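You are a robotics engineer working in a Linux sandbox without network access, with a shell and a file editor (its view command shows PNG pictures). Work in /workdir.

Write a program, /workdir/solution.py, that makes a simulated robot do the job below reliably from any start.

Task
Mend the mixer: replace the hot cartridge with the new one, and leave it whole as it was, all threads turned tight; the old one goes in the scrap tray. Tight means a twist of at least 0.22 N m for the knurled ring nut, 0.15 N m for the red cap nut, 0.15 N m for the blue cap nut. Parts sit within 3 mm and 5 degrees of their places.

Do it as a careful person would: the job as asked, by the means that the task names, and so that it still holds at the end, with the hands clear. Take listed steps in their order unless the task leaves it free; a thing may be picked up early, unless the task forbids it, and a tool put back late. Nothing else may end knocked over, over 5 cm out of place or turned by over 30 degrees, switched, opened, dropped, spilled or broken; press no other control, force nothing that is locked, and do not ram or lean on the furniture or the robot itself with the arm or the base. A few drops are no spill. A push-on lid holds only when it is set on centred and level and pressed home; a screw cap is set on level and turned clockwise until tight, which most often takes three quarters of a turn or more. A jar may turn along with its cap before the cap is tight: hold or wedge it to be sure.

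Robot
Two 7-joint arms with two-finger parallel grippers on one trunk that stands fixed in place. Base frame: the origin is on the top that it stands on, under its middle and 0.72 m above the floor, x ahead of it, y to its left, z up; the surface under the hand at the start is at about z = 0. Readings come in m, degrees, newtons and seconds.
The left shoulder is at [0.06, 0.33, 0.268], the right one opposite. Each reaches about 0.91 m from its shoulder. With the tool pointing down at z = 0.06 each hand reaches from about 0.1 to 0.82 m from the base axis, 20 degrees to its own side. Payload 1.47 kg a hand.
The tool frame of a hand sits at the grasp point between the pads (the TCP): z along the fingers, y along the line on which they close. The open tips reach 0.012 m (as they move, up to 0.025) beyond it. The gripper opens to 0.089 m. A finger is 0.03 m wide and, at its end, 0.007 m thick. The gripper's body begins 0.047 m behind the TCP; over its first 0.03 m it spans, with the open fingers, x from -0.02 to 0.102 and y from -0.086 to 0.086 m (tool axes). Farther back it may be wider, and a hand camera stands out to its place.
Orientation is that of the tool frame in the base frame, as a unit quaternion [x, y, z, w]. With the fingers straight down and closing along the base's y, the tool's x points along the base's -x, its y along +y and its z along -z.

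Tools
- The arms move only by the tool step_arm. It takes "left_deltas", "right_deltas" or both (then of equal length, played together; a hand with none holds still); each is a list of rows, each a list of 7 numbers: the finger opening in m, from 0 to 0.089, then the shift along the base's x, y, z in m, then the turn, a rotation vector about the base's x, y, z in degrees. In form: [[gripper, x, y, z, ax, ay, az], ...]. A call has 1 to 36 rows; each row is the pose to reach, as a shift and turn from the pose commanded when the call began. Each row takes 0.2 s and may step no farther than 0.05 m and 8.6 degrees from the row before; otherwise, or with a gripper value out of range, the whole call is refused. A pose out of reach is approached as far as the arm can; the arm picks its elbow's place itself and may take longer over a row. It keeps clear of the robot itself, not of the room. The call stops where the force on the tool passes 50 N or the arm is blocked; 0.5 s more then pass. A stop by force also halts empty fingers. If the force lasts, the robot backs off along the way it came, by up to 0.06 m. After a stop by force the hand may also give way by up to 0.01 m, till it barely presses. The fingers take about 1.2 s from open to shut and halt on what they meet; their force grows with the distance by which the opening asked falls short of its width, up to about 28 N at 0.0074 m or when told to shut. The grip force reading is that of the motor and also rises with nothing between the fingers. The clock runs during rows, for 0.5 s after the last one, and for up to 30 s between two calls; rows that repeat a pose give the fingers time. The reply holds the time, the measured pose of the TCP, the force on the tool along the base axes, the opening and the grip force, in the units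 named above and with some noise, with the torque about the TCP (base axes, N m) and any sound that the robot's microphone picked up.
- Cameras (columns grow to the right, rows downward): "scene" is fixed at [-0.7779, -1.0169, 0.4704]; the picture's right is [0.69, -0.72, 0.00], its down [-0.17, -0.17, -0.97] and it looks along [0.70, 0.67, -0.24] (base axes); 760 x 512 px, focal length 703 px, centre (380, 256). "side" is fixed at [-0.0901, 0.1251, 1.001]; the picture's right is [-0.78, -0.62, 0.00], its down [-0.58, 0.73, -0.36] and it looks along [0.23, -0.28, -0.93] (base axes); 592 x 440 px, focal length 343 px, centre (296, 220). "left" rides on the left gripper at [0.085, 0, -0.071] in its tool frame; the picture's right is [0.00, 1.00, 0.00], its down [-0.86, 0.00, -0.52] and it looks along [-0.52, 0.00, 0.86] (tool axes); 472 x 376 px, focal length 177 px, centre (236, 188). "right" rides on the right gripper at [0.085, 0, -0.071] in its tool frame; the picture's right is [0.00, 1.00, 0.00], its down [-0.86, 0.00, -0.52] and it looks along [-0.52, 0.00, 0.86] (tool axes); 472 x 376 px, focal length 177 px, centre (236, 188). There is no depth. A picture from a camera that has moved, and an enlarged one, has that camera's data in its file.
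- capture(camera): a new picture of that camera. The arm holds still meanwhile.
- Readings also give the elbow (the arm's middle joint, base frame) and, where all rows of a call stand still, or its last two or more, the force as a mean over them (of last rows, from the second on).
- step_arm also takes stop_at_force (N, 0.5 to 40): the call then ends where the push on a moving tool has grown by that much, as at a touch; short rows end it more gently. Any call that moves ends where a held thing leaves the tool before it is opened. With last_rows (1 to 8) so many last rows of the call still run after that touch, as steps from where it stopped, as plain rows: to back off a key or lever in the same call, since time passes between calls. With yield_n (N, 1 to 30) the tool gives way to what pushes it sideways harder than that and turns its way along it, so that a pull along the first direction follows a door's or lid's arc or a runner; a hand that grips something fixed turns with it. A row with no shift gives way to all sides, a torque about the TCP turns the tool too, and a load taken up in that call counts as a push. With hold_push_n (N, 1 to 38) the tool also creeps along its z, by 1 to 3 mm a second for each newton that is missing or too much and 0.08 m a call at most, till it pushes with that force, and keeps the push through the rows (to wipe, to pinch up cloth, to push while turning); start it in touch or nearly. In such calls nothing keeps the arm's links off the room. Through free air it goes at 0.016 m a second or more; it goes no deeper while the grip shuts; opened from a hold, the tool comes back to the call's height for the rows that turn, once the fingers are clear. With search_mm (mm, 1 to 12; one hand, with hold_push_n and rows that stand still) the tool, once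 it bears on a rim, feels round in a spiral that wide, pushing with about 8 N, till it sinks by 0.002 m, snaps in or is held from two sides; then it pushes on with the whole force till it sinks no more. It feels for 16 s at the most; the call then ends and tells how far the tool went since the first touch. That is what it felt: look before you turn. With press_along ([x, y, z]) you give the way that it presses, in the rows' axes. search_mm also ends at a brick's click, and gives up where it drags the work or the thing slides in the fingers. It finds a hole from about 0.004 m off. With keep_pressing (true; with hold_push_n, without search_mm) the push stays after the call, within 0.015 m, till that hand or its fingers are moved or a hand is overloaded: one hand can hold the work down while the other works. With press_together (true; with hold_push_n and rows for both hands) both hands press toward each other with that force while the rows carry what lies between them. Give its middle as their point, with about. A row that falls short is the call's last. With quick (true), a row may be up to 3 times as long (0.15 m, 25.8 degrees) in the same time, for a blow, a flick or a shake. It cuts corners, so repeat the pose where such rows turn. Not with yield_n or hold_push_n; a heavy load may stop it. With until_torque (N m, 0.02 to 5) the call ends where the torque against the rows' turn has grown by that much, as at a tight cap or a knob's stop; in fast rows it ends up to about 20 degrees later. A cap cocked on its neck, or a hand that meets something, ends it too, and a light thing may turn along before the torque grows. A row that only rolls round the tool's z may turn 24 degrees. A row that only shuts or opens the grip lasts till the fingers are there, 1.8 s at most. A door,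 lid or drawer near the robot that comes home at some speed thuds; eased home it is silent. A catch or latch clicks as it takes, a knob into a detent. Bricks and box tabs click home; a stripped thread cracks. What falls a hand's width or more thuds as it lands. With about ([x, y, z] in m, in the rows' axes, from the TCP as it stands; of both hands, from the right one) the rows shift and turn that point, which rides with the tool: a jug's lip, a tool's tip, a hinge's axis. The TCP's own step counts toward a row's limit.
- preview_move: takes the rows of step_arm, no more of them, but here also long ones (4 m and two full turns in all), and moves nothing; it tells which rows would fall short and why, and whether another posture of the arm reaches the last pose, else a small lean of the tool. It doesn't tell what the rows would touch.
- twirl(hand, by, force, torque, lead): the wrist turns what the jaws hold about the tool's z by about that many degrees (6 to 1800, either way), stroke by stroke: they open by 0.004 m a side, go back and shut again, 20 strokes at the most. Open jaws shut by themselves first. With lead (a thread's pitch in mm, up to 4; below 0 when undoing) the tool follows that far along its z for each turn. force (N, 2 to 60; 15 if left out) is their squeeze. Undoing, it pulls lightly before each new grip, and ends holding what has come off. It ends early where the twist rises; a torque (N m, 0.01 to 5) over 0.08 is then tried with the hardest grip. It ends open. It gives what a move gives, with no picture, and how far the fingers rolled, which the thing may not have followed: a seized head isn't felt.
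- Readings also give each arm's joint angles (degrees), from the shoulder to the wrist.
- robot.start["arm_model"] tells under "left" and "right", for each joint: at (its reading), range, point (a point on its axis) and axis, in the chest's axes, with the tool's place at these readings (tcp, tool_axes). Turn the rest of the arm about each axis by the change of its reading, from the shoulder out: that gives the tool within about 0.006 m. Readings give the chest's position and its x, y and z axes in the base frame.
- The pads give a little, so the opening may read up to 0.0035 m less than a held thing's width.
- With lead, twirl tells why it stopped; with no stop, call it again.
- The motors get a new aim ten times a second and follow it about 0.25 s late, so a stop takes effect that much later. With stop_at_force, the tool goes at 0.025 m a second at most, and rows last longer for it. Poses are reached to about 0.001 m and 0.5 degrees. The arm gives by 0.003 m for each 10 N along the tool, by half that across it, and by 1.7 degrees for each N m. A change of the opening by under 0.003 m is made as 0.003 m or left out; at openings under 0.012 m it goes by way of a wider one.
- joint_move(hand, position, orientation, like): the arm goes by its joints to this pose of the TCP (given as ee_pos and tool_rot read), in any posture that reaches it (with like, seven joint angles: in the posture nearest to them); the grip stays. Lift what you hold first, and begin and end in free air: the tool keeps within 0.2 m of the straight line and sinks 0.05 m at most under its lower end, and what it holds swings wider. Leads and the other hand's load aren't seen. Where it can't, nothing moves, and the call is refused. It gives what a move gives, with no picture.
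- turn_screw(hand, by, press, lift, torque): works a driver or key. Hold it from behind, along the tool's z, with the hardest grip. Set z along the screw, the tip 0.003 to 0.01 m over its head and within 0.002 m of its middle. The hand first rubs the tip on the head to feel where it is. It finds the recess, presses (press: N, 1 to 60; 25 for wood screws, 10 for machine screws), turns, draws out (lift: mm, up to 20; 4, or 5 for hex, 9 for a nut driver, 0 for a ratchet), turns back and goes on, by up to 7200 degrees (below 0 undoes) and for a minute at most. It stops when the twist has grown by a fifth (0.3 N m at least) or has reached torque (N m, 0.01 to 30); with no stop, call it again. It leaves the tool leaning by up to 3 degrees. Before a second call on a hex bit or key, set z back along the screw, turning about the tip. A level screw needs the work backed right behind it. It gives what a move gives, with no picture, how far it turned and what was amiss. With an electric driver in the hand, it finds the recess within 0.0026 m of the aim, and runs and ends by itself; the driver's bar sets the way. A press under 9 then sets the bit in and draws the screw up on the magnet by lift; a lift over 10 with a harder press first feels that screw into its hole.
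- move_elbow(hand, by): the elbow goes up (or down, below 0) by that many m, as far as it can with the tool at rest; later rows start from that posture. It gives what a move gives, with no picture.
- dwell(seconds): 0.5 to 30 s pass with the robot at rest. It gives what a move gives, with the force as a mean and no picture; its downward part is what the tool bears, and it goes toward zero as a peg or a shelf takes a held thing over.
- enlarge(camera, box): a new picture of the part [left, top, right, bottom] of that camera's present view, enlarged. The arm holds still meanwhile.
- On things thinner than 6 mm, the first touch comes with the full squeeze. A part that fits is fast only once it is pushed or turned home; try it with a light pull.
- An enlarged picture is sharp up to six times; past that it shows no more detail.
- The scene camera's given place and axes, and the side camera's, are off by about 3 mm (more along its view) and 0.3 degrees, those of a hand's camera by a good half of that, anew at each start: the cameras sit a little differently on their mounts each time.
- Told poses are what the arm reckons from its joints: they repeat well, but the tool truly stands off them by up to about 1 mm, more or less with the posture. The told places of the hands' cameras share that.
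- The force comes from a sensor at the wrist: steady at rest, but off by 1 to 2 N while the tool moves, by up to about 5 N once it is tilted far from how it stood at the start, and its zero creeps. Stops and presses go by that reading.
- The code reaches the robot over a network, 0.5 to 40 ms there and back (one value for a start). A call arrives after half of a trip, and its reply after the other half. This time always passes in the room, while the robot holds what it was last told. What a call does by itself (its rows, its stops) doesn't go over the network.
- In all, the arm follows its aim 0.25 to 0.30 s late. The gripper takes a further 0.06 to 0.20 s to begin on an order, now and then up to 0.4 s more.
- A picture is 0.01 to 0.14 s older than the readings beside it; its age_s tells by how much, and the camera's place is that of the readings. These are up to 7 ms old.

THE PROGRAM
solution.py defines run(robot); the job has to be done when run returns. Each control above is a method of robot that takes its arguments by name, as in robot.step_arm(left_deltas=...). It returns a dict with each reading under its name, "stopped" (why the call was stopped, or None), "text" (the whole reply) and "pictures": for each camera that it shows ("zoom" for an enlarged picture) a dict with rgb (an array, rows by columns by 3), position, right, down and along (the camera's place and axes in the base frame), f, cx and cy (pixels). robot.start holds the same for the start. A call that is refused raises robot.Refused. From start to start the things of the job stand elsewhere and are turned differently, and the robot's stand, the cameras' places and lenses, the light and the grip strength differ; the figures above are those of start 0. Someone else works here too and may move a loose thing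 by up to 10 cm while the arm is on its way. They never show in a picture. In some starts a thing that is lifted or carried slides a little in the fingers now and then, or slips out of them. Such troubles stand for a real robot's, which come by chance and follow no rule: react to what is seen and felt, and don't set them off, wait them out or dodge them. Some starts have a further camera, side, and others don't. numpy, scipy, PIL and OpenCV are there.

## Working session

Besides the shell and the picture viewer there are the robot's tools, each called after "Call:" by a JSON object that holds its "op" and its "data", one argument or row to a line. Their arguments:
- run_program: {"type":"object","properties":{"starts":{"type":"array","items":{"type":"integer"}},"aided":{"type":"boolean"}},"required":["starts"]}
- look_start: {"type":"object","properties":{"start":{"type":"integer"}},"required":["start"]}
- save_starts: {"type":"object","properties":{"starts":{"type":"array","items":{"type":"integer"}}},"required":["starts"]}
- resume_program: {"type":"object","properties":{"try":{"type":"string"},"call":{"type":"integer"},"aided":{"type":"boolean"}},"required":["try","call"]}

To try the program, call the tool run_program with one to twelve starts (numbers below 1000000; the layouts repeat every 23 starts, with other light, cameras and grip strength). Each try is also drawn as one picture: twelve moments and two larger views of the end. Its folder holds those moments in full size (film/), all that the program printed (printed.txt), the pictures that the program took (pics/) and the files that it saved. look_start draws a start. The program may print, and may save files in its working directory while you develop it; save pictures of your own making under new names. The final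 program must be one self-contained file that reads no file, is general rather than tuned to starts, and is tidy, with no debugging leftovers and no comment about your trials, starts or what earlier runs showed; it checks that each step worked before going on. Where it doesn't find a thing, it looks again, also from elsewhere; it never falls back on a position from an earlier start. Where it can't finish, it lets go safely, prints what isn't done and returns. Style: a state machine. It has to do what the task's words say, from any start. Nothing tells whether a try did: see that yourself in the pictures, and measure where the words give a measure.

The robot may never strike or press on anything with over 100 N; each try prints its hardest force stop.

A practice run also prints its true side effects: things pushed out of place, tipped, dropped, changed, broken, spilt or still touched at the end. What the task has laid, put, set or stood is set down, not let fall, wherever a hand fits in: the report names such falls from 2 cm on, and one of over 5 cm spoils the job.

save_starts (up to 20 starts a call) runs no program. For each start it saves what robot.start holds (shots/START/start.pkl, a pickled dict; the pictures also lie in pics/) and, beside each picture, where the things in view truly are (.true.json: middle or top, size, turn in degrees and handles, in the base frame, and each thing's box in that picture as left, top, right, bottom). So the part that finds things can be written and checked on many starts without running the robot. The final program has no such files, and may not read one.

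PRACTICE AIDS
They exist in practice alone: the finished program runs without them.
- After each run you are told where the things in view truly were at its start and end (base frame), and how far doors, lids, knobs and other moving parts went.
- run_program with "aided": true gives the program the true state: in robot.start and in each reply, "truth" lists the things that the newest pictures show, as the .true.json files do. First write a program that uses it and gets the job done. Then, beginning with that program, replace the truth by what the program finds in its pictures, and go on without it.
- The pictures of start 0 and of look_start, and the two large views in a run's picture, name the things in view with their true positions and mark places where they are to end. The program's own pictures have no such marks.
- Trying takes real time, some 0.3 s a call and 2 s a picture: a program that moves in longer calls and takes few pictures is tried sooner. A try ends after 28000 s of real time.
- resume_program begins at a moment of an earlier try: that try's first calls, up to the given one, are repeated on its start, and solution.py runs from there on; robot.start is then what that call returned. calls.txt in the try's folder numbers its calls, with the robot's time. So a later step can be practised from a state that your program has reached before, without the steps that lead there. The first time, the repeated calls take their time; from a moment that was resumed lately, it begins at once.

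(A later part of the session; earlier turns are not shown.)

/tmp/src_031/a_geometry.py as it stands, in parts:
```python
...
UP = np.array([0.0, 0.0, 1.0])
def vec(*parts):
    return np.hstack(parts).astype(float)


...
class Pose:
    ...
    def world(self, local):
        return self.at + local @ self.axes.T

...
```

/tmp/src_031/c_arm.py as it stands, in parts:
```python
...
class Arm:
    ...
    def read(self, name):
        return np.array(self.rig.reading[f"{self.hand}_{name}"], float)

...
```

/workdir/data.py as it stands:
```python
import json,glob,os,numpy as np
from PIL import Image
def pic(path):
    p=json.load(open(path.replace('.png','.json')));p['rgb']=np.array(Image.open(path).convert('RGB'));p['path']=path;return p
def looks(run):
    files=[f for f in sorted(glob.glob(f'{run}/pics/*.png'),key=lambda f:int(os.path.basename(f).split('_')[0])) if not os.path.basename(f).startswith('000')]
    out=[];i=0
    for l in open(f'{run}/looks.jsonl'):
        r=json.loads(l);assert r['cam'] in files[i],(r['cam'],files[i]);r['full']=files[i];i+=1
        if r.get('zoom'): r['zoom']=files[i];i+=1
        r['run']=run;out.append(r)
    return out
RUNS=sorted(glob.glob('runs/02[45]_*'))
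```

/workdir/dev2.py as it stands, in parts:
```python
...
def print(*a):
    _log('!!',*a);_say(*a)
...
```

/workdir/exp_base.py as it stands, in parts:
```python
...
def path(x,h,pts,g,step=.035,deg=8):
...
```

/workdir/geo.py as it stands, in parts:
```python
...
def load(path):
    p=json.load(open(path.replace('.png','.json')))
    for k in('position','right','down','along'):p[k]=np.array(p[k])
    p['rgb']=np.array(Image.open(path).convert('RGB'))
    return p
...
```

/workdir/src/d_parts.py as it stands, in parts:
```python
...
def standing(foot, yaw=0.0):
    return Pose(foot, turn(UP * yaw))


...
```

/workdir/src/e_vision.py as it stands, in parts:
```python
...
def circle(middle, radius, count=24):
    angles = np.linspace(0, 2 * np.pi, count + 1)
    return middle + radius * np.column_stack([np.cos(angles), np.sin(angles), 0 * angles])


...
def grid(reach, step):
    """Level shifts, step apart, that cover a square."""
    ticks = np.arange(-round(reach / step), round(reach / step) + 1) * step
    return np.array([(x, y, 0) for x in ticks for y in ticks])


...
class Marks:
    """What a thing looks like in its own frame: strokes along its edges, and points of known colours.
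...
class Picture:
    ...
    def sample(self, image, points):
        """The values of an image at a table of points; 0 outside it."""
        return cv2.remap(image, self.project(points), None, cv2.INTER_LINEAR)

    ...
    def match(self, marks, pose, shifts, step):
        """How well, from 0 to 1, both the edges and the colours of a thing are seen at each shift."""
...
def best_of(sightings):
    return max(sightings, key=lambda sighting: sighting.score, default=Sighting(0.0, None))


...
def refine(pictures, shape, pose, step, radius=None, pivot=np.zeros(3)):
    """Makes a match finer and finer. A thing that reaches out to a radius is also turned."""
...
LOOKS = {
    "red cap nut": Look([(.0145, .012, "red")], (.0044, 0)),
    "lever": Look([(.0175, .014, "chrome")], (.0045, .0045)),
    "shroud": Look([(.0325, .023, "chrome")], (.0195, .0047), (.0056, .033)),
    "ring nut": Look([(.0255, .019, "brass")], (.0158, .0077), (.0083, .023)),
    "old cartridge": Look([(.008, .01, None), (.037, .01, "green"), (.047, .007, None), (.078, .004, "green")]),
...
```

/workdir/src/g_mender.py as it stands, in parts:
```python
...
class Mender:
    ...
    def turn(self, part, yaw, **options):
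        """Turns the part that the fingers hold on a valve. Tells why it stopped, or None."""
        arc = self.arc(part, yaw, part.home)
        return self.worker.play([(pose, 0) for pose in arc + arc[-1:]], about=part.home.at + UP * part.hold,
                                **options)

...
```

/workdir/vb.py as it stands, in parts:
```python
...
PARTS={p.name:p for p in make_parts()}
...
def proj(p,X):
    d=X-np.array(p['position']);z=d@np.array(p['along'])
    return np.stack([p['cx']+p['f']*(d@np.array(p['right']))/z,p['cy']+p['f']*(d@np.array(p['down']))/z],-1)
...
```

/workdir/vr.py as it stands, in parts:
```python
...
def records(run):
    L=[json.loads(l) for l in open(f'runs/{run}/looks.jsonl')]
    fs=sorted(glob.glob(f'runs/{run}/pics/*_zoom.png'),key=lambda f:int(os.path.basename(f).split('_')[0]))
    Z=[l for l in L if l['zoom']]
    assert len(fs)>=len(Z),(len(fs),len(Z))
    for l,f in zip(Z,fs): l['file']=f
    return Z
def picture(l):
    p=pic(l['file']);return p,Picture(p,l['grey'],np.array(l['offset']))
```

```bash
cd /workdir && grep -E '^@|^!!' runs/033_start119/log.txt | cut -c1-90 | awk '{printf "%s | ", $0} END{print ""}' | sed 's/ cpu=[0-9]*//g' | fold -w 220 | head -40; echo; grep -E '^@|^!!' runs/033_start116/log.txt | cut -c1-90 | awk '{printf "%s | ", $0} END{print ""}' | sed 's/ cpu=[0-9]*//g' | fold -w 220 | head -40
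```

```text
@ survey new cartridge call 0 t=0.0 | @ gauge red cap nut call 25 t=31.5 | @ unscrew red cap nut call 35 t=58.0 | @ lift_off red cap nut call 82 t=200.8 | @ set_down red cap nut call 87 t=208.5 | @ lift_off lever call 96
 t=219.4 | @ set_down lever call 103 t=231.6 | @ lift_off shroud call 112 t=243.0 | @ set_down shroud call 119 t=257.8 | @ unscrew ring nut call 130 t=276.2 | @ lift_off ring nut call 188 t=448.9 | @ set_down ring nut ca
ll 193 t=458.0 | @ lift_off old cartridge call 204 t=475.0 | @ scrap old cartridge call 215 t=491.4 | @ pick_up new cartridge call 226 t=503.8 | @ set_down new cartridge call 235 t=519.9 | @ pick_up new cartridge call 24
3 t=529.3 | @ set_down new cartridge call 251 t=540.6 | @ pick_up new cartridge call 259 t=549.6 | @ set_down new cartridge call 267 t=561.0 | @ pick_up new cartridge call 275 t=570.2 | @ set_down new cartridge call 283 
t=581.6 | @ pick_up new cartridge call 291 t=590.8 | @ set_down new cartridge call 299 t=602.2 | @ pick_up new cartridge call 307 t=611.7 | @ set_down new cartridge call 315 t=623.2 | @ pick_up new cartridge call 323 t=6
32.5 | @ set_down new cartridge call 331 t=643.7 | @ pick_up new cartridge call 339 t=653.1 | @ set_down new cartridge call 347 t=664.4 | @ pick_up new cartridge call 355 t=673.9 | @ set_down new cartridge call 363 t=685
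.2 | @ pick_up new cartridge call 371 t=694.9 | @ set_down new cartridge call 379 t=706.2 | @ pick_up new cartridge call 387 t=715.4 | @ set_down new cartridge call 395 t=726.6 | @ pick_up new cartridge call 403 t=735.7 
| @ set_down new cartridge call 411 t=747.0 | @ pick_up new cartridge call 419 t=756.1 | @ set_down new cartridge call 427 t=767.6 | @ pick_up new cartridge call 435 t=776.8 | @ set_down new cartridge call 443 t=788.2 | 
@ pick_up new cartridge call 451 t=797.4 | @ set_down new cartridge call 459 t=808.6 | @ pick_up new cartridge call 467 t=818.0 | @ set_down new cartridge call 475 t=829.6 | @ pick_up new cartridge call 483 t=838.7 | @ s
et_down new cartridge call 491 t=850.4 | @ pick_up new cartridge call 499 t=859.4 | @ set_down new cartridge call 507 t=870.7 | @ pick_up new cartridge call 516 t=881.1 | @ set_down new cartridge call 524 t=892.6 | @ pic
k_up new cartridge call 532 t=902.6 | @ set_down new cartridge call 540 t=914.2 | @ pick_up new cartridge call 548 t=923.7 | @ set_down new cartridge call 556 t=934.8 | @ pick_up new cartridge call 564 t=943.8 | @ set_do
wn new cartridge call 572 t=954.6 | @ pick_up new cartridge call 580 t=964.2 | @ set_down new cartridge call 588 t=975.6 | @ pick_up new cartridge call 596 t=984.7 | @ set_down new cartridge call 604 t=996.2 | @ pick_up 
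new cartridge call 612 t=1005.6 | @ set_down new cartridge call 620 t=1016.9 | @ pick_up new cartridge call 628 t=1026.3 | @ set_down new cartridge call 636 t=1037.5 | @ pick_up new cartridge call 644 t=1046.9 | @ set_do
wn new cartridge call 652 t=1058.1 | @ pick_up new cartridge call 660 t=1067.5 | @ set_down new cartridge call 668 t=1078.5 | @ pick_up new cartridge call 676 t=1088.0 | @ set_down new cartridge call 684 t=1099.4 | @ pic
k_up new cartridge call 692 t=1108.5 | @ set_down new cartridge call 700 t=1119.6 | @ pick_up new cartridge call 708 t=1128.9 | @ set_down new cartridge call 716 t=1139.9 | @ pick_up new cartridge call 724 t=1149.4 | @ s
et_down new cartridge call 732 t=1160.7 | @ pick_up new cartridge call 740 t=1170.0 | @ set_down new cartridge call 748 t=1181.3 | @ pick_up new cartridge call 756 t=1190.4 | @ set_down new cartridge call 764 t=1201.2 | 
@ pick_up new cartridge call 772 t=1210.3 | @ set_down new cartridge call 780 t=1221.6 | @ pick_up new cartridge call 788 t=1231.2 | @ set_down new cartridge call 796 t=1242.3 | @ pick_up new cartridge call 804 t=1251.7 
| @ set_down new cartridge call 812 t=1262.8 | @ pick_up new cartridge call 820 t=1271.9 | @ set_down new cartridge call 828 t=1283.0 | @ pick_up new cartridge call 836 t=1292.1 | @ set_down new cartridge call 844 t=1303
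.0 | @ pick_up new cartridge call 852 t=1312.6 | @ set_down new cartridge call 860 t=1323.7 | @ pick_up new cartridge call 868 t=1332.8 | @ set_down new cartridge call 876 t=1344.1 | @ pick_up new cartridge call 884 t=13
53.7 | @ set_down new cartridge call 892 t=1364.9 | @ pick_up new cartridge call 900 t=1374.3 | @ set_down new cartridge call 908 t=1385.5 | @ pick_up new cartridge call 916 t=1395.0 | @ set_down new cartridge call 924 t
=1406.3 | @ pick_up new cartridge call 932 t=1415.8 | @ set_down new cartridge call 940 t=1427.0 | @ pick_up new cartridge call 948 t=1436.3 | @ fit new cartridge call 956 t=1447.2 | @ pick_up ring nut call 977 t=1473.7 
| @ fit ring nut call 986 t=1488.4 | @ tighten ring nut call 991 t=1499.3 | @ pick_up shroud call 1042 t=1641.8 | @ fit shroud call 1053 t=1659.9 | @ pick_up lever call 1063 t=1681.2 | @ fit lever call 1072 t=1692.9 | @ 
align lever call 1085 t=1727.1 | @ pick_up red cap nut call 1101 t=1745.5 | @ fit red cap nut call 1110 t=1758.7 | @ tighten red cap nut call 1116 t=1766.2 | @ align lever call 1165 t=1895.2 | @ withdraw  call 1169 t=189
8.4 | !! The mixer is mended. | 

@ survey new cartridge call 0 t=0.0 | @ pick_up new cartridge call 30 t=33.2 | @ set_down new cartridge call 38 t=50.6 | @ gauge red cap nut call 46 t=60.8 | @ unscrew red cap nut call 55 t=89.0 | @ lift_off red cap nut 
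call 86 t=211.7 | @ set_down red cap nut call 91 t=220.1 | @ lift_off lever call 100 t=232.7 | @ set_down lever call 108 t=248.9 | @ lift_off shroud call 116 t=259.3 | @ set_down shroud call 123 t=275.2 | @ unscrew ring 
nut call 133 t=292.9 | @ lift_off ring nut call 166 t=425.1 | @ set_down ring nut call 171 t=435.0 | @ lift_off old cartridge call 179 t=445.8 | @ scrap old cartridge call 190 t=462.5 | @ pick_up new cartridge call 203 t
=482.7 | @ fit new cartridge call 211 t=494.6 | @ pick_up ring nut call 227 t=515.8 | @ fit ring nut call 235 t=529.7 | @ tighten ring nut call 239 t=539.0 | @ pick_up shroud call 271 t=648.2 | @ set_down shroud call 280
 t=666.1 | @ pick_up shroud call 289 t=680.0 | @ set_down shroud call 297 t=692.3 | @ pick_up shroud call 306 t=705.7 | @ set_down shroud call 314 t=717.1 | @ pick_up shroud call 323 t=731.2 | @ set_down shroud call 331 
t=742.7 | @ pick_up shroud call 339 t=753.6 | @ set_down shroud call 347 t=765.1 | @ pick_up shroud call 356 t=779.3 | @ set_down shroud call 364 t=791.4 | @ pick_up shroud call 373 t=805.4 | @ set_down shroud call 381 t
=817.5 | @ pick_up shroud call 390 t=831.4 | @ set_down shroud call 398 t=843.4 | @ pick_up shroud call 407 t=857.8 | @ set_down shroud call 415 t=870.0 | @ pick_up shroud call 424 t=884.0 | !! PICK_UP: the shroud is not
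 where it was seen | @ recover shroud call 429 t=888.7 | @ pick_up shroud call 430 t=889.6 | @ set_down shroud call 438 t=901.5 | @ pick_up shroud call 447 t=912.5 | @ set_down shroud call 455 t=923.7 | @ pick_up shroud 
call 464 t=937.9 | @ set_down shroud call 472 t=949.4 | @ pick_up shroud call 480 t=960.2 | @ set_down shroud call 488 t=971.6 | @ pick_up shroud call 497 t=985.9 | !! PICK_UP: the shroud is not where it was seen | @ rec
over shroud call 502 t=990.7 | @ pick_up shroud call 503 t=991.6 | @ set_down shroud call 511 t=1005.1 | @ pick_up shroud call 521 t=1021.2 | @ set_down shroud call 529 t=1033.1 | @ pick_up shroud call 538 t=1047.0 | @ s
et_down shroud call 546 t=1058.8 | @ pick_up shroud call 555 t=1073.1 | @ set_down shroud call 563 t=1085.2 | @ pick_up shroud call 572 t=1099.0 | @ set_down shroud call 580 t=1110.3 | @ pick_up shroud call 589 t=1121.6 
| @ set_down shroud call 597 t=1132.2 | @ pick_up shroud call 607 t=1147.7 | @ set_down shroud call 615 t=1159.8 | @ pick_up shroud call 624 t=1174.1 | @ set_down shroud call 632 t=1186.1 | @ pick_up shroud call 641 t=12
00.0 | @ set_down shroud call 649 t=1211.0 | @ pick_up shroud call 657 t=1221.7 | @ set_down shroud call 665 t=1232.7 | @ pick_up shroud call 674 t=1247.3 | @ set_down shroud call 682 t=1259.4 | @ pick_up shroud call 691
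 t=1273.7 | @ set_down shroud call 699 t=1285.8 | @ pick_up shroud call 708 t=1300.1 | @ set_down shroud call 716 t=1312.1 | @ pick_up shroud call 725 t=1326.3 | @ set_down shroud call 733 t=1338.4 | @ pick_up shroud cal
l 742 t=1352.7 | @ set_down shroud call 750 t=1363.7 | @ pick_up shroud call 759 t=1374.9 | @ set_down shroud call 767 t=1386.2 | @ pick_up shroud call 776 t=1400.3 | @ set_down shroud call 784 t=1412.5 | @ pick_up shrou
d call 793 t=1426.7 | @ set_down shroud call 801 t=1438.4 | @ pick_up shroud call 810 t=1452.2 | @ set_down shroud call 818 t=1464.5 | @ pick_up shroud call 826 t=1476.0 | @ set_down shroud call 834 t=1487.8 | @ pick_up 
shroud call 843 t=1501.9 | @ set_down shroud call 851 t=1512.8 | @ pick_up shroud call 860 t=1523.9 | @ set_down shroud call 868 t=1535.4 | @ pick_up shroud call 877 t=1549.5 | @ set_down shroud call 885 t=1560.5 | @ pic
k_up shroud call 894 t=1571.7 | @ set_down shroud call 902 t=1582.8 | @ pick_up shroud call 911 t=1597.2 | @ set_down shroud call 919 t=1609.1 | @ pick_up shroud call 929 t=1624.2 | @ set_down shroud call 937 t=1636.2 | 
@ pick_up shroud call 946 t=1649.9 | !! PICK_UP: the shroud is not where it was seen | @ recover shroud call 951 t=1655.0 | @ pick_up shroud call 952 t=1655.9 | @ set_down shroud call 960 t=1668.4 | @ pick_up shroud call
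 968 t=1678.7 | @ set_down shroud call 976 t=1690.0 | @ pick_up shroud call 985 t=1704.2 | @ set_down shroud call 993 t=1715.8 | @ pick_up shroud call 1002 t=1726.7 | @ set_down shroud call 1010 t=1737.7 | @ pick_up shro
ud call 1019 t=1752.3 | @ set_down shroud call 1027 t=1763.8 | @ pick_up shroud call 1035 t=1774.6 | @ set_down shroud call 1043 t=1786.1 | @ pick_up shroud call 1052 t=1800.2 | @ set_down shroud call 1060 t=1812.1 | @ p
ick_up shroud call 1069 t=1826.2 | @ set_down shroud call 1077 t=1838.3 | @ pick_up shroud call 1086 t=1852.0 | @ set_down shroud call 1094 t=1864.1 | @ pick_up shroud call 1102 t=1875.3 | @ set_down shroud call 1110 t=1
887.5 | @ pick_up shroud call 1119 t=1901.5 | @ set_down shroud call 1127 t=1912.5 | @ pick_up shroud call 1136 t=1923.8 | @ set_down shroud call 1144 t=1935.1 | @ pick_up shroud call 1153 t=1949.4 | @ set_down shroud ca
ll 1161 t=1960.3 | @ pick_up shroud call 1170 t=1971.5 | @ set_down shroud call 1178 t=1982.8 | @ pick_up shroud call 1187 t=1997.0 | @ set_down shroud call 1195 t=2008.3 | @ pick_up shroud call 1203 t=2018.9 | @ set_dow
n shroud call 1211 t=2030.1 | @ pick_up shroud call 1220 t=2044.3 | !! PICK_UP: the shroud is not where it was seen | @ recover shroud call 1225 t=2049.8 | @ pick_up shroud call 1226 t=2050.8 | @ set_down shroud call 123
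4 t=2064.4 | @ pick_up shroud call 1243 t=2076.9 | @ set_down shroud call 1251 t=2088.8 | @ pick_up shroud call 1260 t=2103.2 | @ set_down shroud call 1268 t=2114.5 | @ pick_up shroud call 1277 t=2128.6 | @ set_down shro
ud call 1285 t=2140.6 | @ pick_up shroud call 1294 t=2154.4 | @ set_down shroud call 1302 t=2165.6 | @ pick_up shroud call 1310 t=2176.9 | @ set_down shroud call 1318 t=2188.2 | @ pick_up shroud call 1327 t=2202.8 | @ se
t_down shroud call 1335 t=2214.7 | @ pick_up shroud call 1343 t=2225.7 | @ set_down shroud call 1351 t=2237.1 | @ pick_up shroud call 1360 t=2251.2 | @ set_down shroud call 1368 t=2263.3 | !! SET_DOWN: the shroud is not 
to be seen | @ recover shroud call 1377 t=2277.4 | @ search shroud call 1378 t=2278.5 | @ pick_up shroud call 1381 t=2279.8 | @ set_down shroud call 1389 t=2292.9 | @ pick_up shroud call 1398 t=2306.8 | @ set_down shroud
 call 1406 t=2319.2 | @ pick_up shroud call 1414 t=2330.6 | @ set_down shroud call 1422 t=2342.4 | @ pick_up shroud call 1431 t=2356.8 | @ set_down shroud call 1439 t=2368.5 | @ pick_up shroud call 1448 t=2382.9 | @ set_
down shroud call 1456 t=2394.5 | @ pick_up shroud call 1465 t=2408.4 | @ set_down shroud call 1473 t=2420.8 | @ pick_up shroud call 1481 t=2432.3 | @ set_down shroud call 1489 t=2444.3 | @ pick_up shroud call 1498 t=2458
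.6 | @ set_down shroud call 1506 t=2470.1 | @ pick_up shroud call 1515 t=2484.7 | @ set_down shroud call 1523 t=2496.4 | @ pick_up shroud call 1532 t=2510.4 | @ set_down shroud call 1540 t=2521.0 | @ pick_up shroud call 
1548 t=2531.4 | @ set_down shroud call 1556 t=2542.8 | @ pick_up shroud call 1565 t=2557.7 | @ set_down shroud call 1573 t=2569.1 | @ pick_up shroud call 1581 t=2579.9 | @ set_down shroud call 1589 t=2591.3 | @ pick_up s
hroud call 1598 t=2605.7 | !! PICK_UP: the shroud is not where it was seen | @ recover shroud call 1603 t=2611.1 | @ pick_up shroud call 1604 t=2612.0 | @ set_down shroud call 1612 t=2625.7 | @ pick_up shroud call 1621 t
=2639.6 | @ set_down shroud call 1629 t=2651.5 | @ pick_up shroud call 1641 t=2670.4 | @ set_down shroud call 1649 t=2682.6 | @ pick_up shroud call 1657 t=2696.0 | @ set_down shroud call 1665 t=2707.3 | @ pick_up shroud 
call 1673 t=2720.1 | @ set_down shroud call 1681 t=2731.8 | @ pick_up shroud call 1690 t=2746.1 | @ set_down shroud call 1698 t=2758.1 | @ pick_up shroud call 1707 t=2772.4 | @ fit shroud call 1715 t=2783.5 | @ pick_up l
ever call 1724 t=2807.3 | @ fit lever call 1732 t=2820.4 | @ align lever call 1740 t=2833.0 | @ pick_up red cap nut call 1742 t=2834.8 | @ fit red cap nut call 1750 t=2845.5 | @ tighten red cap nut call 1755 t=2854.2 | @
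 align lever call 1791 t=2968.9 | @ withdraw  call 1793 t=2971.4 | !! The mixer is mended. | 
```

```bash
cd /workdir && grep -E '^!!|   E (locate|still_there|spot) shroud' runs/033_start116/log.txt | sed -E 's/\[ +/[/g; s/ +/ /g' | cut -c1-150 | head -70
```

```text
 E locate shroud [0.3802 0.2203 0.036 ] x0.0 z[0. -0. -1.] score 0.68 
 E locate shroud [0.3807 0.22 0.036 ] x0.0 z[0. -0. -1.] score 0.68 
 E still_there shroud True score 0.68 
 E locate shroud [0.3911 0.2491 0.023 ] x16.7 z[-0.7 -0.71 0. ] score 0.64 
 E locate shroud [0.3708 0.2235 0.023 ] x-163.9 z[0.71 0.71 0. ] score 0.69 
 E still_there shroud True score 0.69 
 E locate shroud [0.367 0.239 0. ] x0.0 z[0. 0. 1.] score 0.65 
 E locate shroud [0.3667 0.2385 0.036 ] x0.0 z[0. -0. -1.] score 0.67 
 E still_there shroud True score 0.67 
 E locate shroud [0.3719 0.2481 0.023 ] x0.5 z[-0.87 -0.49 0. ] score 0.69 
 E locate shroud [0.3719 0.2481 0.023 ] x0.5 z[-0.87 -0.49 0. ] score 0.69 
 E still_there shroud True score 0.69 
 E locate shroud [0.3682 0.258 0.036 ] x0.0 z[0. -0. -1.] score 0.65 
 E locate shroud [0.3675 0.2585 0.036 ] x0.0 z[0. -0. -1.] score 0.59 
 E still_there shroud True score 0.59 
 E locate shroud [0.3449 0.237 0.023 ] x-178.9 z[0.87 0.5 0. ] score 0.71 
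 E locate shroud [0.3449 0.237 0.023 ] x-178.9 z[0.87 0.5 0. ] score 0.71 
 E still_there shroud True score 0.71 
 E locate shroud [0.3772 0.238 0.036 ] x0.0 z[0. -0. -1.] score 0.62 
 E locate shroud [0.3777 0.2383 0.036 ] x0.0 z[0. -0. -1.] score 0.61 
 E still_there shroud True score 0.61 
 E locate shroud [0.3925 0.2525 0.023 ] x16.1 z[-0.71 -0.71 0. ] score 0.66 
 E locate shroud [0.3716 0.2274 0.023 ] x-165.7 z[0.73 0.68 0. ] score 0.68 
 E still_there shroud True score 0.68 
 E locate shroud [0.3645 0.2275 0.036 ] x0.0 z[0. -0. -1.] score 0.60 
 E locate shroud [0.3652 0.228 0.036 ] x0.0 z[0. -0. -1.] score 0.59 
 E still_there shroud True score 0.59 
 E locate shroud [0.3755 0.2499 0.023 ] x-0.1 z[-0.88 -0.48 0. ] score 0.70 
 E locate shroud [0.3753 0.2513 0.023 ] x1.1 z[-0.87 -0.5 0. ] score 0.70 
 E still_there shroud False score 0.70 
!! PICK_UP: the shroud is not where it was seen
 E locate shroud [0.3757 0.2501 0.023 ] x0.5 z[-0.87 -0.49 0. ] score 0.63 
 E still_there shroud True score 0.63 
 E locate shroud [0.363 0.263 0. ] x0.0 z[0. 0. 1.] score 0.64 
 E locate shroud [0.3625 0.2623 0.036 ] x0.0 z[0. -0. -1.] score 0.67 
 E still_there shroud True score 0.67 
 E locate shroud [0.3706 0.271 0.023 ] x1.1 z[-0.87 -0.5 0. ] score 0.76 
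 E locate shroud [0.3706 0.271 0.023 ] x1.1 z[-0.87 -0.5 0. ] score 0.75 
 E still_there shroud True score 0.75 
 E locate shroud [0.3662 0.2805 0.036 ] x0.0 z[0. -0. -1.] score 0.64 
 E locate shroud [0.3657 0.2803 0.036 ] x0.0 z[0. -0. -1.] score 0.60 
 E still_there shroud True score 0.60 
 E locate shroud [0.3478 0.2726 0.023 ] x-178.3 z[0.86 0.51 0. ] score 0.65 
 E locate shroud [0.3773 0.2855 0.023 ] x1.1 z[-0.87 -0.5 0. ] score 0.72 
 E still_there shroud False score 0.72 
!! PICK_UP: the shroud is not where it was seen
 E locate shroud [0.3492 0.2698 0.023 ] x179.9 z[0.88 0.48 0. ] score 0.63 
 E still_there shroud True score 0.63 
 E locate shroud [0.3495 0.2458 0.036 ] x0.0 z[0. -0. -1.] score 0.58 
 E locate shroud [0.3502 0.245 0.036 ] x0.0 z[0. -0. -1.] score 0.62 
 E still_there shroud True score 0.62 
 E locate shroud [0.3471 0.2329 0.023 ] x-179.5 z[0.87 0.49 0. ] score 0.65 
 E locate shroud [0.3457 0.2356 0.023 ] x179.9 z[0.88 0.48 0. ] score 0.71 
 E still_there shroud True score 0.71 
 E locate shroud [0.382 0.2418 0.036 ] x0.0 z[0. -0. -1.] score 0.65 
 E locate shroud [0.382 0.2408 0.036 ] x0.0 z[0. -0. -1.] score 0.64 
 E still_there shroud True score 0.64 
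 E locate shroud [0.3702 0.2289 0.023 ] x-163.3 z[0.7 0.71 0. ] score 0.64 
 E locate shroud [0.396 0.2495 0.023 ] x16.1 z[-0.71 -0.71 0. ] score 0.70 
 E still_there shroud True score 0.70 
 E locate shroud [0.3842 0.233 0. ] x0.0 z[0. 0. 1.] score 0.65 
 E locate shroud [0.3837 0.2325 0.036 ] x0.0 z[0. -0. -1.] score 0.68 
 E still_there shroud True score 0.68 
 E locate shroud [0.3449 0.2115 0.023 ] x-178.9 z[0.87 0.5 0. ] score 0.73 
 E locate shroud [0.3444 0.2123 0.023 ] x-178.9 z[0.87 0.5 0. ] score 0.72 
 E still_there shroud True score 0.72 
 E locate shroud [0.3825 0.2228 0. ] x0.0 z[0. 0. 1.] score 0.63 
 E locate shroud [0.382 0.223 0.036] x0.0 z[0. -0. -1.] score 0.69 
 E still_there shroud True score 0.69 
 E locate shroud [0.3905 0.2502 0.023 ] x16.1 z[-0.71 -0.71 0. ] score 0.72 
```

```bash
cd /workdir && grep -E '^@|   E ' runs/033_start119/log.txt | sed -E 's/\[ +/[/g; s/ +/ /g' | cut -c1-130 | sed -n '1,8p;24,50p'; echo ...; grep -E '^@|   E ' runs/033_start119/log.txt | sed -E 's/\[ +/[/g; s/ +/ /g' | cut -c1-130 | grep -B8 -A2 '@ fit new'; awk '/@ pick_up new cartridge call 243/,/@ pick_up new cartridge call 259/' runs/033_start119/log.txt | cut -c1-150; cat vr.py
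```

```text
@ survey new cartridge call 0 t=0.0 cpu=0
 E survey ['[0.0664 0.2262 0. ] x-0.1 z[0. 0. 1.]', '[0.238 -0.1472 0. ] x0.0 z[0. 0. 1.]', '[0.3251 0.105 0. ] x-1.1 z[0. 0. 1.]'
 E locate new cartridge [0.3797 0.4013 0. ] x0.0 z[0. 0. 1.] score 0.68 
 E spot new cartridge [0.3797 0.4013 0. ] x0.0 z[0. 0. 1.] score 0.68 
 E spot new cartridge None score 0.00 
 E mixer red cap nut [0.0662 0.2267 0. ] x-0.1 z[0. 0. 1.] score 0.85 
@ gauge red cap nut call 25 t=31.5 cpu=14
 E correct None score 0.85 
@ scrap old cartridge call 215 t=491.4 cpu=28
 E tray [0.238 -0.1439 0. ] x-0.3 z[0. 0. 1.] score 0.66 
 E in_tray old cartridge True score 0.66 
@ pick_up new cartridge call 226 t=503.8 cpu=28
 E locate new cartridge [0.384 0.4045 0. ] x0.0 z[0. 0. 1.] score 0.68 
 E still_there new cartridge True score 0.68 
@ set_down new cartridge call 235 t=519.9 cpu=30
 E locate new cartridge [0.3402 0.4198 0. ] x0.0 z[0. 0. 1.] score 0.68 
@ pick_up new cartridge call 243 t=529.3 cpu=31
 E locate new cartridge [0.3402 0.4198 0. ] x0.0 z[0. 0. 1.] score 0.68 
 E still_there new cartridge True score 0.68 
@ set_down new cartridge call 251 t=540.6 cpu=33
 E locate new cartridge [0.34 0.4205 0. ] x0.0 z[0. 0. 1.] score 0.66 
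@ pick_up new cartridge call 259 t=549.6 cpu=34
 E locate new cartridge [0.34 0.4205 0. ] x0.0 z[0. 0. 1.] score 0.68 
 E still_there new cartridge True score 0.68 
@ set_down new cartridge call 267 t=561.0 cpu=36
 E locate new cartridge [0.3407 0.42 0. ] x0.0 z[0. 0. 1.] score 0.67 
@ pick_up new cartridge call 275 t=570.2 cpu=37
 E locate new cartridge [0.3407 0.42 0. ] x0.0 z[0. 0. 1.] score 0.67 
 E still_there new cartridge True score 0.67 
@ set_down new cartridge call 283 t=581.6 cpu=39
 E locate new cartridge [0.3412 0.4208 0. ] x0.0 z[0. 0. 1.] score 0.66 
@ pick_up new cartridge call 291 t=590.8 cpu=40
 E locate new cartridge [0.341 0.4203 0. ] x0.0 z[0. 0. 1.] score 0.68 
 E still_there new cartridge True score 0.68 
@ set_down new cartridge call 299 t=602.2 cpu=42
...
@ pick_up new cartridge call 932 t=1415.8 cpu=153
 E locate new cartridge [0.3402 0.4198 0. ] x0.0 z[0. 0. 1.] score 0.68 
 E still_there new cartridge True score 0.68 
@ set_down new cartridge call 940 t=1427.0 cpu=155
 E locate new cartridge [0.3397 0.4198 0. ] x0.0 z[0. 0. 1.] score 0.67 
@ pick_up new cartridge call 948 t=1436.3 cpu=156
 E locate new cartridge [0.3397 0.4195 0. ] x0.0 z[0. 0. 1.] score 0.66 
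 E still_there new cartridge True score 0.66 
@ fit new cartridge call 956 t=1447.2 cpu=157
@ pick_up ring nut call 977 t=1473.7 cpu=158
 E locate ring nut [0.241 -0.3192 0. ] x0.0 z[0. 0. 1.] score 0.74 
@ pick_up new cartridge call 243 t=529.3 cpu=31
  #244 joint r t=531.2 p=[0.3024, 0.3887, 0.1295] F=[-0.3, 0.0, 0.1] Mz=0.01 o=0.0336 g=0.1 q=[73, 54, 2, 58, -16, 52, -138]   
   E locate new cartridge [0.3402 0.4198 0.    ] x0.0 z[0. 0. 1.] score 0.68 
  #246 step_1 r t=533.1 p=[0.3024, 0.3887, 0.1295] F=[-0.2, 0.1, 0.2] Mz=0.01 o=0.0336 g=0.0 q=[73, 54, 2, 58, -16, 52, -138]   
  #247 joint r t=534.1 p=[0.3207, 0.4033, 0.1254] F=[-0.5, 0.0, 0.2] Mz=0.01 o=0.0336 g=0.1 q=[72, 62, 2, 44, -15, 58, -141]   
   E still_there new cartridge True score 0.68 
  #249 step_13 r t=537.4 p=[0.3333, 0.4139, 0.0781] F=[-0.7, 0.0, 0.2] Mz=0.0 o=0.0336 g=0.0 q=[72, 75, 2, 29, -14, 60, -143] {'stop_a': 5}  
  #250 step_1 r t=538.9 p=[0.3333, 0.4139, 0.078] F=[-0.6, 0.2, 0.4] Mz=0.0 o=0.0077 g=28.4 q=[72, 75, 2, 29, -14, 60, -142]   
  #251 step_5 r t=540.6 p=[0.3199, 0.4032, 0.1251] F=[-0.5, 0.1, -0.3] Mz=-0.01 o=0.0077 g=28.1 q=[72, 62, 3, 45, -15, 57, -141]   
@ set_down new cartridge call 251 t=540.6 cpu=33
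  #252 joint r t=541.9 p=[0.3339, 0.4141, 0.1281] F=[-0.4, 0.0, -0.5] Mz=-0.01 o=0.0077 g=27.9 q=[71, 72, 4, 26, -14, 65, -149]   
  #253 step_2 r t=543.0 p=[0.3344, 0.4142, 0.0992] F=[-0.5, 0.0, -0.3] Mz=0.0 o=0.0077 g=27.9 q=[71, 71, 4, 32, -15, 59, -148]   
  #254 step_7 r t=545.1 p=[0.3337, 0.4145, 0.0781] F=[-0.5, 0.0, 1.0] Mz=0.0 o=0.0077 g=28.2 q=[71, 72, 4, 34, -15, 57, -147] {'stop_a': 4} stopped in
  #255 step_2 r t=546.2 p=[0.3339, 0.4149, 0.0781] F=[-0.3, 0.0, 0.9] Mz=0.0 o=0.0077 g=28.1 q=[71, 72, 4, 33, -15, 57, -147] {'stop_a': 4} stopped in
  #256 step_1 r t=547.3 p=[0.3344, 0.4137, 0.0777] F=[-0.6, 0.1, 0.3] Mz=-0.01 o=0.0336 g=0.0 q=[71, 72, 4, 35, -15, 56, -147]   
  #257 step_2 r t=548.2 p=[0.334, 0.4139, 0.1281] F=[-0.4, 0.3, 0.2] Mz=0.0 o=0.0336 g=0.1 q=[71, 72, 5, 27, -15, 64, -149]   
  #258 joint r t=549.6 p=[0.3023, 0.3887, 0.1303] F=[-0.1, 0.1, 0.6] Mz=0.01 o=0.0336 g=0.1 q=[72, 54, 3, 57, -17, 53, -137]   
   E locate new cartridge [0.34   0.4205 0.    ] x0.0 z[0. 0. 1.] score 0.66 
@ pick_up new cartridge call 259 t=549.6 cpu=34
# replay helper for runs made with dev_eyes.py
exec(open('vb.py').read())
def records(run):
    L=[json.loads(l) for l in open(f'runs/{run}/looks.jsonl')]
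    fs=sorted(glob.glob(f'runs/{run}/pics/*_zoom.png'),key=lambda f:int(os.path.basename(f).split('_')[0]))
    Z=[l for l in L if l['zoom']]
    assert len(fs)>=len(Z),(len(fs),len(Z))
    for l,f in zip(Z,fs): l['file']=f
    return Z
def picture(l):
    p=pic(l['file']);return p,Picture(p,l['grey'],np.array(l['offset']))
```

```bash
cd /workdir && grep -E '^@|   E ' runs/033_start116/log.txt | sed -E 's/\[ +/[/g; s/ +/ /g' | cut -c1-130 | grep -E 'shroud' | head -8; grep -n 'shroud' runs/033_start116/looks.jsonl | head -12 | cut -c1-100; cat tv8.py
```

```text
@ lift_off shroud call 116 t=259.3 cpu=25
@ set_down shroud call 123 t=275.2 cpu=25
 E locate shroud [0.3802 0.2203 0.036 ] x0.0 z[0. -0. -1.] score 0.68 
@ pick_up shroud call 271 t=648.2 cpu=36
 E locate shroud [0.3807 0.22 0.036 ] x0.0 z[0. -0. -1.] score 0.68 
 E still_there shroud True score 0.68 
@ set_down shroud call 280 t=666.1 cpu=39
 E locate shroud [0.3911 0.2491 0.023 ] x16.7 z[-0.7 -0.71 0. ] score 0.64 
26:{"n": 133, "cam": "left", "zoom": true, "tag": "locate shroud", "truth": null, "grey": [121.0, 13
34:{"n": 274, "cam": "left", "zoom": true, "tag": "locate shroud", "truth": null, "grey": [121.0, 13
35:{"n": 277, "cam": "left", "zoom": true, "tag": "still_there shroud", "truth": null, "grey": [121.
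36:{"n": 289, "cam": "left", "zoom": true, "tag": "locate shroud", "truth": null, "grey": [121.0, 13
37:{"n": 291, "cam": "left", "zoom": true, "tag": "locate shroud", "truth": null, "grey": [121.0, 13
38:{"n": 294, "cam": "left", "zoom": true, "tag": "still_there shroud", "truth": null, "grey": [121.
39:{"n": 306, "cam": "left", "zoom": true, "tag": "locate shroud", "truth": null, "grey": [121.0, 13
40:{"n": 308, "cam": "left", "zoom": true, "tag": "locate shroud", "truth": null, "grey": [121.0, 13
41:{"n": 311, "cam": "left", "zoom": true, "tag": "still_there shroud", "truth": null, "grey": [121.
42:{"n": 323, "cam": "left", "zoom": true, "tag": "locate shroud", "truth": null, "grey": [121.0, 13
43:{"n": 325, "cam": "left", "zoom": true, "tag": "locate shroud", "truth": null, "grey": [121.0, 13
44:{"n": 328, "cam": "left", "zoom": true, "tag": "still_there shroud", "truth": null, "grey": [121.
# replays locate pictures of unaided runs: tv8.py run from to
exec(open('vr.py').read());exec(open('src/f_eyes.py').read())
import re
def eyes_of(run):
    log=open(f'runs/{run}/log.txt').read();s=re.search(r"E survey +(\[.*\]) score",log)[1]
    Ps=[standing(vec([float(x) for x in a.split()]),float(b)) for a,b in re.findall(r"'\[(.*?)\] x(\S+)",s)]
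    m,tray,leaf,rack=Ps
    class R: solids={'mixer':mixer_solids(m),'neck':[neck_solid(m)],'leaflet':leaflet_solids(leaf),'rack':rack_solids(rack),"robot's feet":FEET,'walls':bench_limits(m)}
    e=Eyes(R);e.floors={'p':(m.moved(vec(0,-.075,0)),PLATE_SIZE),'t':(tray,vec(TRAY_SIZE[:2],TRAY_FLOOR)),'r':(rack,RACK_SIZE)};return e
if __name__=='__main__':
  run=sys.argv[1];e=eyes_of(run)
  for l in records(run):
    if not l['tag'].startswith('locate') or not int(sys.argv[2])<=l['n']<=int(sys.argv[3]): continue
    part=PARTS[l['tag'][7:]];p,P=picture(l);e.close_up=lambda *a:P
    d=np.array(p['along'])+np.array(p['right'])*(236-p['cx'])/p['f']+np.array(p['down'])*(188-p['cy'])/p['f'];c=P.eye+d*(part.height/2-P.eye[2])/d[2]
    s=e.locate(part,None,c)
    if s.score>.33: print(l['n'],part.name,'%.2f'%s.score,s.pose.at.round(3),s.pose.axes[:,2].round(1),round(bearing(s.pose.axes[:,0])))
```

```bash
cd /workdir && cat > t2.py <<'E'
exec(open('vr.py').read())
run=sys.argv[1];Z=[l for l in records(run) if l['tag']==sys.argv[2]][int(sys.argv[3]):int(sys.argv[4])]
ims=[]
for l in Z:
    im=cv2.imread(l['file']);im=cv2.resize(im,(330,int(330*im.shape[0]/im.shape[1])));cv2.putText(im,str(l['n']),(4,16),0,.55,(0,0,255),2);ims.append(im)
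while len(ims)%4: ims.append(ims[0]*0)
ims=[cv2.resize(i,(330,263)) for i in ims]
cv2.imwrite('/tmp/m.png',np.vstack([np.hstack(ims[k:k+4]) for k in range(0,len(ims),4)]))
E
python3 t2.py 033_start116 'locate shroud' 0 12; cat vb.py | head -30
```

```text
import glob,json,sys,os,time,cv2,numpy as np
np.set_printoptions(precision=3,suppress=True,linewidth=200)
for f in sorted(glob.glob('src/[a-d]_*.py'))+['eyes_true.py']: exec(compile(open(f).read(),f,'exec'))
from data import *;from mont import montage
PARTS={p.name:p for p in make_parts()}
def cold_of(run):
    for l in looks(run):
        for t in l['truth']:
            if t['name']=='blue cap nut': return vec(t['centre'])
def proj(p,X):
    d=X-np.array(p['position']);z=d@np.array(p['along'])
    return np.stack([p['cx']+p['f']*(d@np.array(p['right']))/z,p['cy']+p['f']*(d@np.array(p['down']))/z],-1)
def true_pose(l,name,cold):
    t=pick_truth(l['truth'],PARTS[name],cold);return t and pose_from_truth(t,PARTS[name])
def unrolled(p,pose,half=.03,lo=-.01,hi=.09,res=.0002):
    # image resampled on the plane through the part's axis that faces the camera
    ax=pose.axes[:,2];side=unit(np.cross(ax,np.array(p['position'])-pose.at))
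    s,z=np.meshgrid(np.arange(-half,half,res),np.arange(hi,lo,-res))
    uv=proj(p,pose.at+s[...,None]*side+z[...,None]*ax).astype(np.float32)-.5
    return cv2.remap(p['rgb'],uv[...,0],uv[...,1],cv2.INTER_CUBIC)
exec(compile(open('src/e_vision.py').read(),'e_vision','exec'))
def grey_of(p): return np.median(p['rgb'][345:372,150:320].reshape(-1,3),0)
def draw(p,P,shape,pose,k=2):
    im=cv2.resize(np.clip(p['rgb']*1.4,0,255).astype(np.uint8),None,fx=k,fy=k,interpolation=cv2.INTER_CUBIC) if isinstance(p,dict) else p
    m=shape(pose.local(P.eye),pose.axes[2])
    for a,b in (P.project(pose.world(m.strokes))+.5)*k-.5: cv2.line(im,tuple(np.int32(a*8).tolist()),tuple(np.int32(b*8).tolist()),(0,255,0),1,cv2.LINE_AA,3)
    for c,q in m.patches.items():
        for a in (P.project(pose.world(q))+.5)*k: cv2.circle(im,tuple(np.int32(a).tolist()),1,(0,255,255),-1)
    return im
def greys(r): return {l['cam']:grey_of(pic(l['full'])) for l in looks(r) if l['tag']=='survey' and l['cam']!='scene'}
```

View /tmp/m.png

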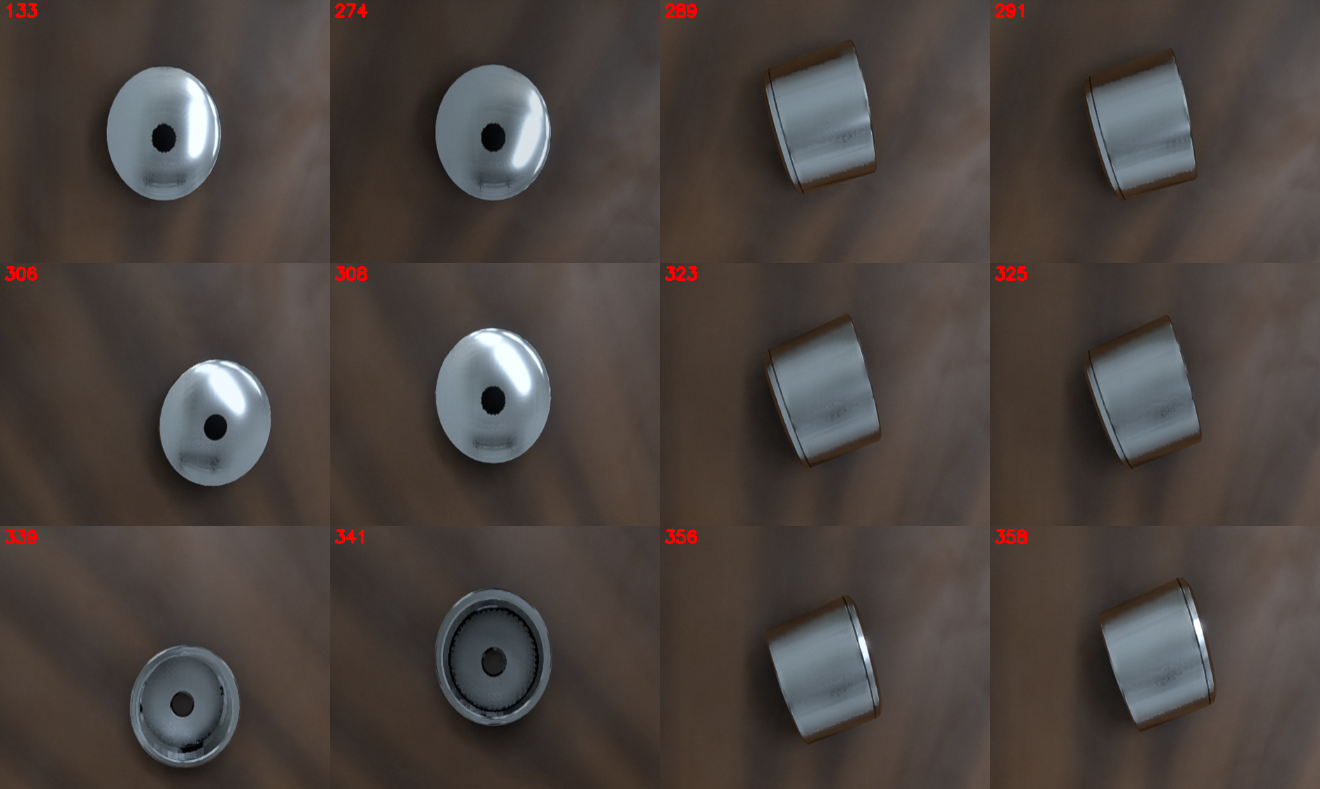

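```bash
cd /workdir && cat > ds.py <<'E'
# dataset of 'locate' pictures of the round parts: ds.pkl
exec(open('vr.py').read())
import pickle,re
NM={'red cap nut':'red cap nut','shroud':'chrome shroud','ring nut':'knurled ring nut'}
D=[]
for run in sorted(os.listdir('runs')):
    if run[:3] not in('029','030','032') or not os.path.exists(f'runs/{run}/looks.jsonl'): continue
    try: Z=records(run)
    except Exception as e: print(run,e);continue
    for l in Z:
        name=l['tag'][7:]
        if not l['tag'].startswith('locate') or name not in NM or not l['truth']: continue
        p=pic(l['file']);ts=[t for t in l['truth'] if t['name']==NM[name] and t['centre'][2]<.04]
        if not ts: continue
        t=ts[0];uv=proj(p,vec(t['centre']));h,w=p['rgb'].shape[:2]
        if not(.25*w<uv[0]<.75*w and .2*h<uv[1]<.8*h): continue
        D.append(dict(run=run,name=name,t=t,file=l['file'],grey=l['grey'],offset=l['offset'],n=l['n']))
pickle.dump(D,open('/tmp/ds.pkl','wb'))
from collections import Counter
print(Counter((d['name'],int(round(d['t']['tilt']/90))*90) for d in D));print(D[0]['t'])
E
python3 ds.py; grep -n "def pose_from_truth" -A14 eyes_true.py; grep -n "def view_pose" -A12 src/*.py
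```

```text
Counter({('red cap nut', 0): 91, ('ring nut', 0): 76, ('shroud', 0): 60, ('ring nut', 90): 27, ('ring nut', 180): 16, ('red cap nut', 180): 12, ('red cap nut', 90): 10, ('shroud', 90): 8, ('shroud', 180): 3})
{'name': 'red cap nut', 'centre': [0.36, -0.121, 0.008], 'size': [0.024, 0.024, 0.016], 'yaw': 38.0, 'tilt': 0, 'foot_top_z': [0.0, 0.016]}
3:def pose_from_truth(t,part):
4-    c=vec(t['centre']);R=turn(UP*t['yaw'])@turn(vec(-t['tilt'],0,0))
5-    if t['tilt']<30: R=turn(UP*t['yaw'])
6-    elif R[0,2]>.9 and c[1]>.3: R=turn(UP*180)@R
7-    R=R@turn(UP*-90)
8-    return Pose(c-R@vec(.022 if part.rod else 0,0,part.height/2),R)
9-def pick_truth(truth,part,cold):
10-    c=[t for t in truth if t['name']==NAMES[part.name] and not(part.name in('lever','shroud') and length(vec(t['centre'])[:2]-cold[:2])<.03)]
11-    return c[0] if c else None
12-class Eyes:
13-    def __init__(s,rig): s.rig=rig;s.seen=[];s.dice=np.random.default_rng(1);s.cold=None
14-    def shot(s,cam,tag,zoom=None):
15-        r=s.rig.call('capture',camera=cam);n=getattr(s.rig,'n',0)
16-        rec=dict(n=n,cam=cam,tag=tag,truth=r['truth'],opening=s.rig.reading.get(cam+'_opening'))
17-        if zoom is not None:
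src/b_model.py:96:def view_pose(point, yaw, slant, distance):
src/b_model.py-97-    """A pose from which the hand's camera sees a point from the side of yaw, slant off the upright."""
src/b_model.py-98-    axes = attitude(yaw, max(0, slant - 30))
src/b_model.py-99-    camera = point + distance * (heading(yaw) * np.sin(np.radians(slant)) + UP * np.cos(np.radians(slant)))
src/b_model.py-100-    return Pose(camera - axes @ CAMERA_MOUNT, axes)
src/b_model.py-101-
src/b_model.py-102-
src/b_model.py-103-def finger_balls(opening):
src/b_model.py-104-    tip, half = tip_reach(opening), opening / 2
src/b_model.py-105-    balls = []
src/b_model.py-106-    for side in (-1, 1):
src/b_model.py-107-        for x in np.linspace(-.0125, .0125, 5):
src/b_model.py-108-            balls += [(x, side * (half + .0035), tip - back, .0035) for back in (.0035, .009)]
```

```bash
cd /workdir && cat > t3.py <<'E'
exec(open('vr.py').read())
import pickle
D=pickle.load(open('/tmp/ds.pkl','rb'))
rows=[]
def feats(P,part,top):
    # top: pose of upright hypothesis refined
    foot,hole=LOOKS[part.name].holes
    L=P.tone.max(axis=-1)
    def ring(r): return np.median(P.sample(L,top.world(circle(UP*part.height,r,36))[None]))
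    A=ring((foot+part.radius)/2);B=np.median([ring(hole+(foot-hole)*s) for s in(.3,.5,.7)])
    e=max(P.match(Marks([circle(UP*part.height,foot*k)],[('x',circle(UP*0,.001))]),top,grid(.0005,.0005),.0004).max()**2 for k in(.97,1,1.03))
    return A,B,e
for d in D:
    tl=d['t']['tilt']
    if 30<tl<150: continue
    part=PARTS[d['name']];p,P=picture(d);P.colours['x']=np.ones_like(P.colours['red'])
    c=vec(d['t']['centre']);f=c-UP*part.height/2
    if P.eye[2]>.3: continue
    sh=partial(part_shape,part);S=[]
    for pose in (standing(f),Pose(f+UP*part.height,turn(vec(180,0,0)))):
        S.append(refine([P],sh,pose,.002))
    b=best_of(S);top=standing(vec(b.pose.at[:2],f[2]))
    rows.append((d['name'],tl>90,S[0].score,S[1].score,*feats(P,part,top),d['run'],d['n']))
pickle.dump(rows,open('/tmp/rows.pkl','wb'))
for nm in('red cap nut','ring nut','shroud'):
  for inv in(False,True):
    R=np.array([r[2:7] for r in rows if r[0]==nm and r[1]==inv])
    if not len(R): continue
    q=lambda x:np.percentile(x,[0,10,50,90,100]).round(2)
    print(nm,inv,len(R),'\n  up-inv',q(R[:,0]-R[:,1]),'B-A',q(R[:,3]-R[:,2]),'\n  B',q(R[:,3]),'edge',q(R[:,4]))
E
python3 t3.py
```

```text
red cap nut False 76 
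  up-inv [0.21 0.41 0.51 0.6  0.64] B-A [-0.01  0.    0.02  0.05  0.08] 
  B [-0.06  0.06  0.2   0.39  0.49] edge [0.01 0.01 0.01 0.03 0.05]
red cap nut True 11 
  up-inv [-0.36 -0.35 -0.13  0.01  0.1 ] B-A [-1.32 -1.05 -0.91 -0.79 -0.75] 
  B [-0.96 -0.92 -0.72 -0.6  -0.49] edge [0.43 0.43 0.62 0.66 0.66]
ring nut False 73 
  up-inv [0.08 0.1  0.13 0.17 0.23] B-A [-0.11 -0.01  0.04  0.13  0.41] 
  B [-0.48 -0.25  0.01  0.33  0.69] edge [0.01 0.01 0.01 0.11 0.19]
ring nut True 16 
  up-inv [-0.21 -0.13 -0.05 -0.03 -0.01] B-A [-0.61 -0.48 -0.32 -0.28 -0.23] 
  B [-0.76 -0.72 -0.46 -0.26 -0.2 ] edge [0.41 0.45 0.54 0.62 0.63]
shroud False 59 
  up-inv [0.02 0.1  0.25 0.38 0.7 ] B-A [-0.3  -0.18 -0.1   0.46  0.68] 
  B [-0.34 -0.21 -0.03  0.17  0.7 ] edge [0.02 0.11 0.18 0.24 0.35]
shroud True 3 
  up-inv [-0.3  -0.27 -0.17 -0.12 -0.11] B-A [-0.64 -0.57 -0.32 -0.24 -0.22] 
  B [-0.65 -0.63 -0.58 -0.3  -0.23] edge [0.55 0.57 0.63 0.63 0.63]
```

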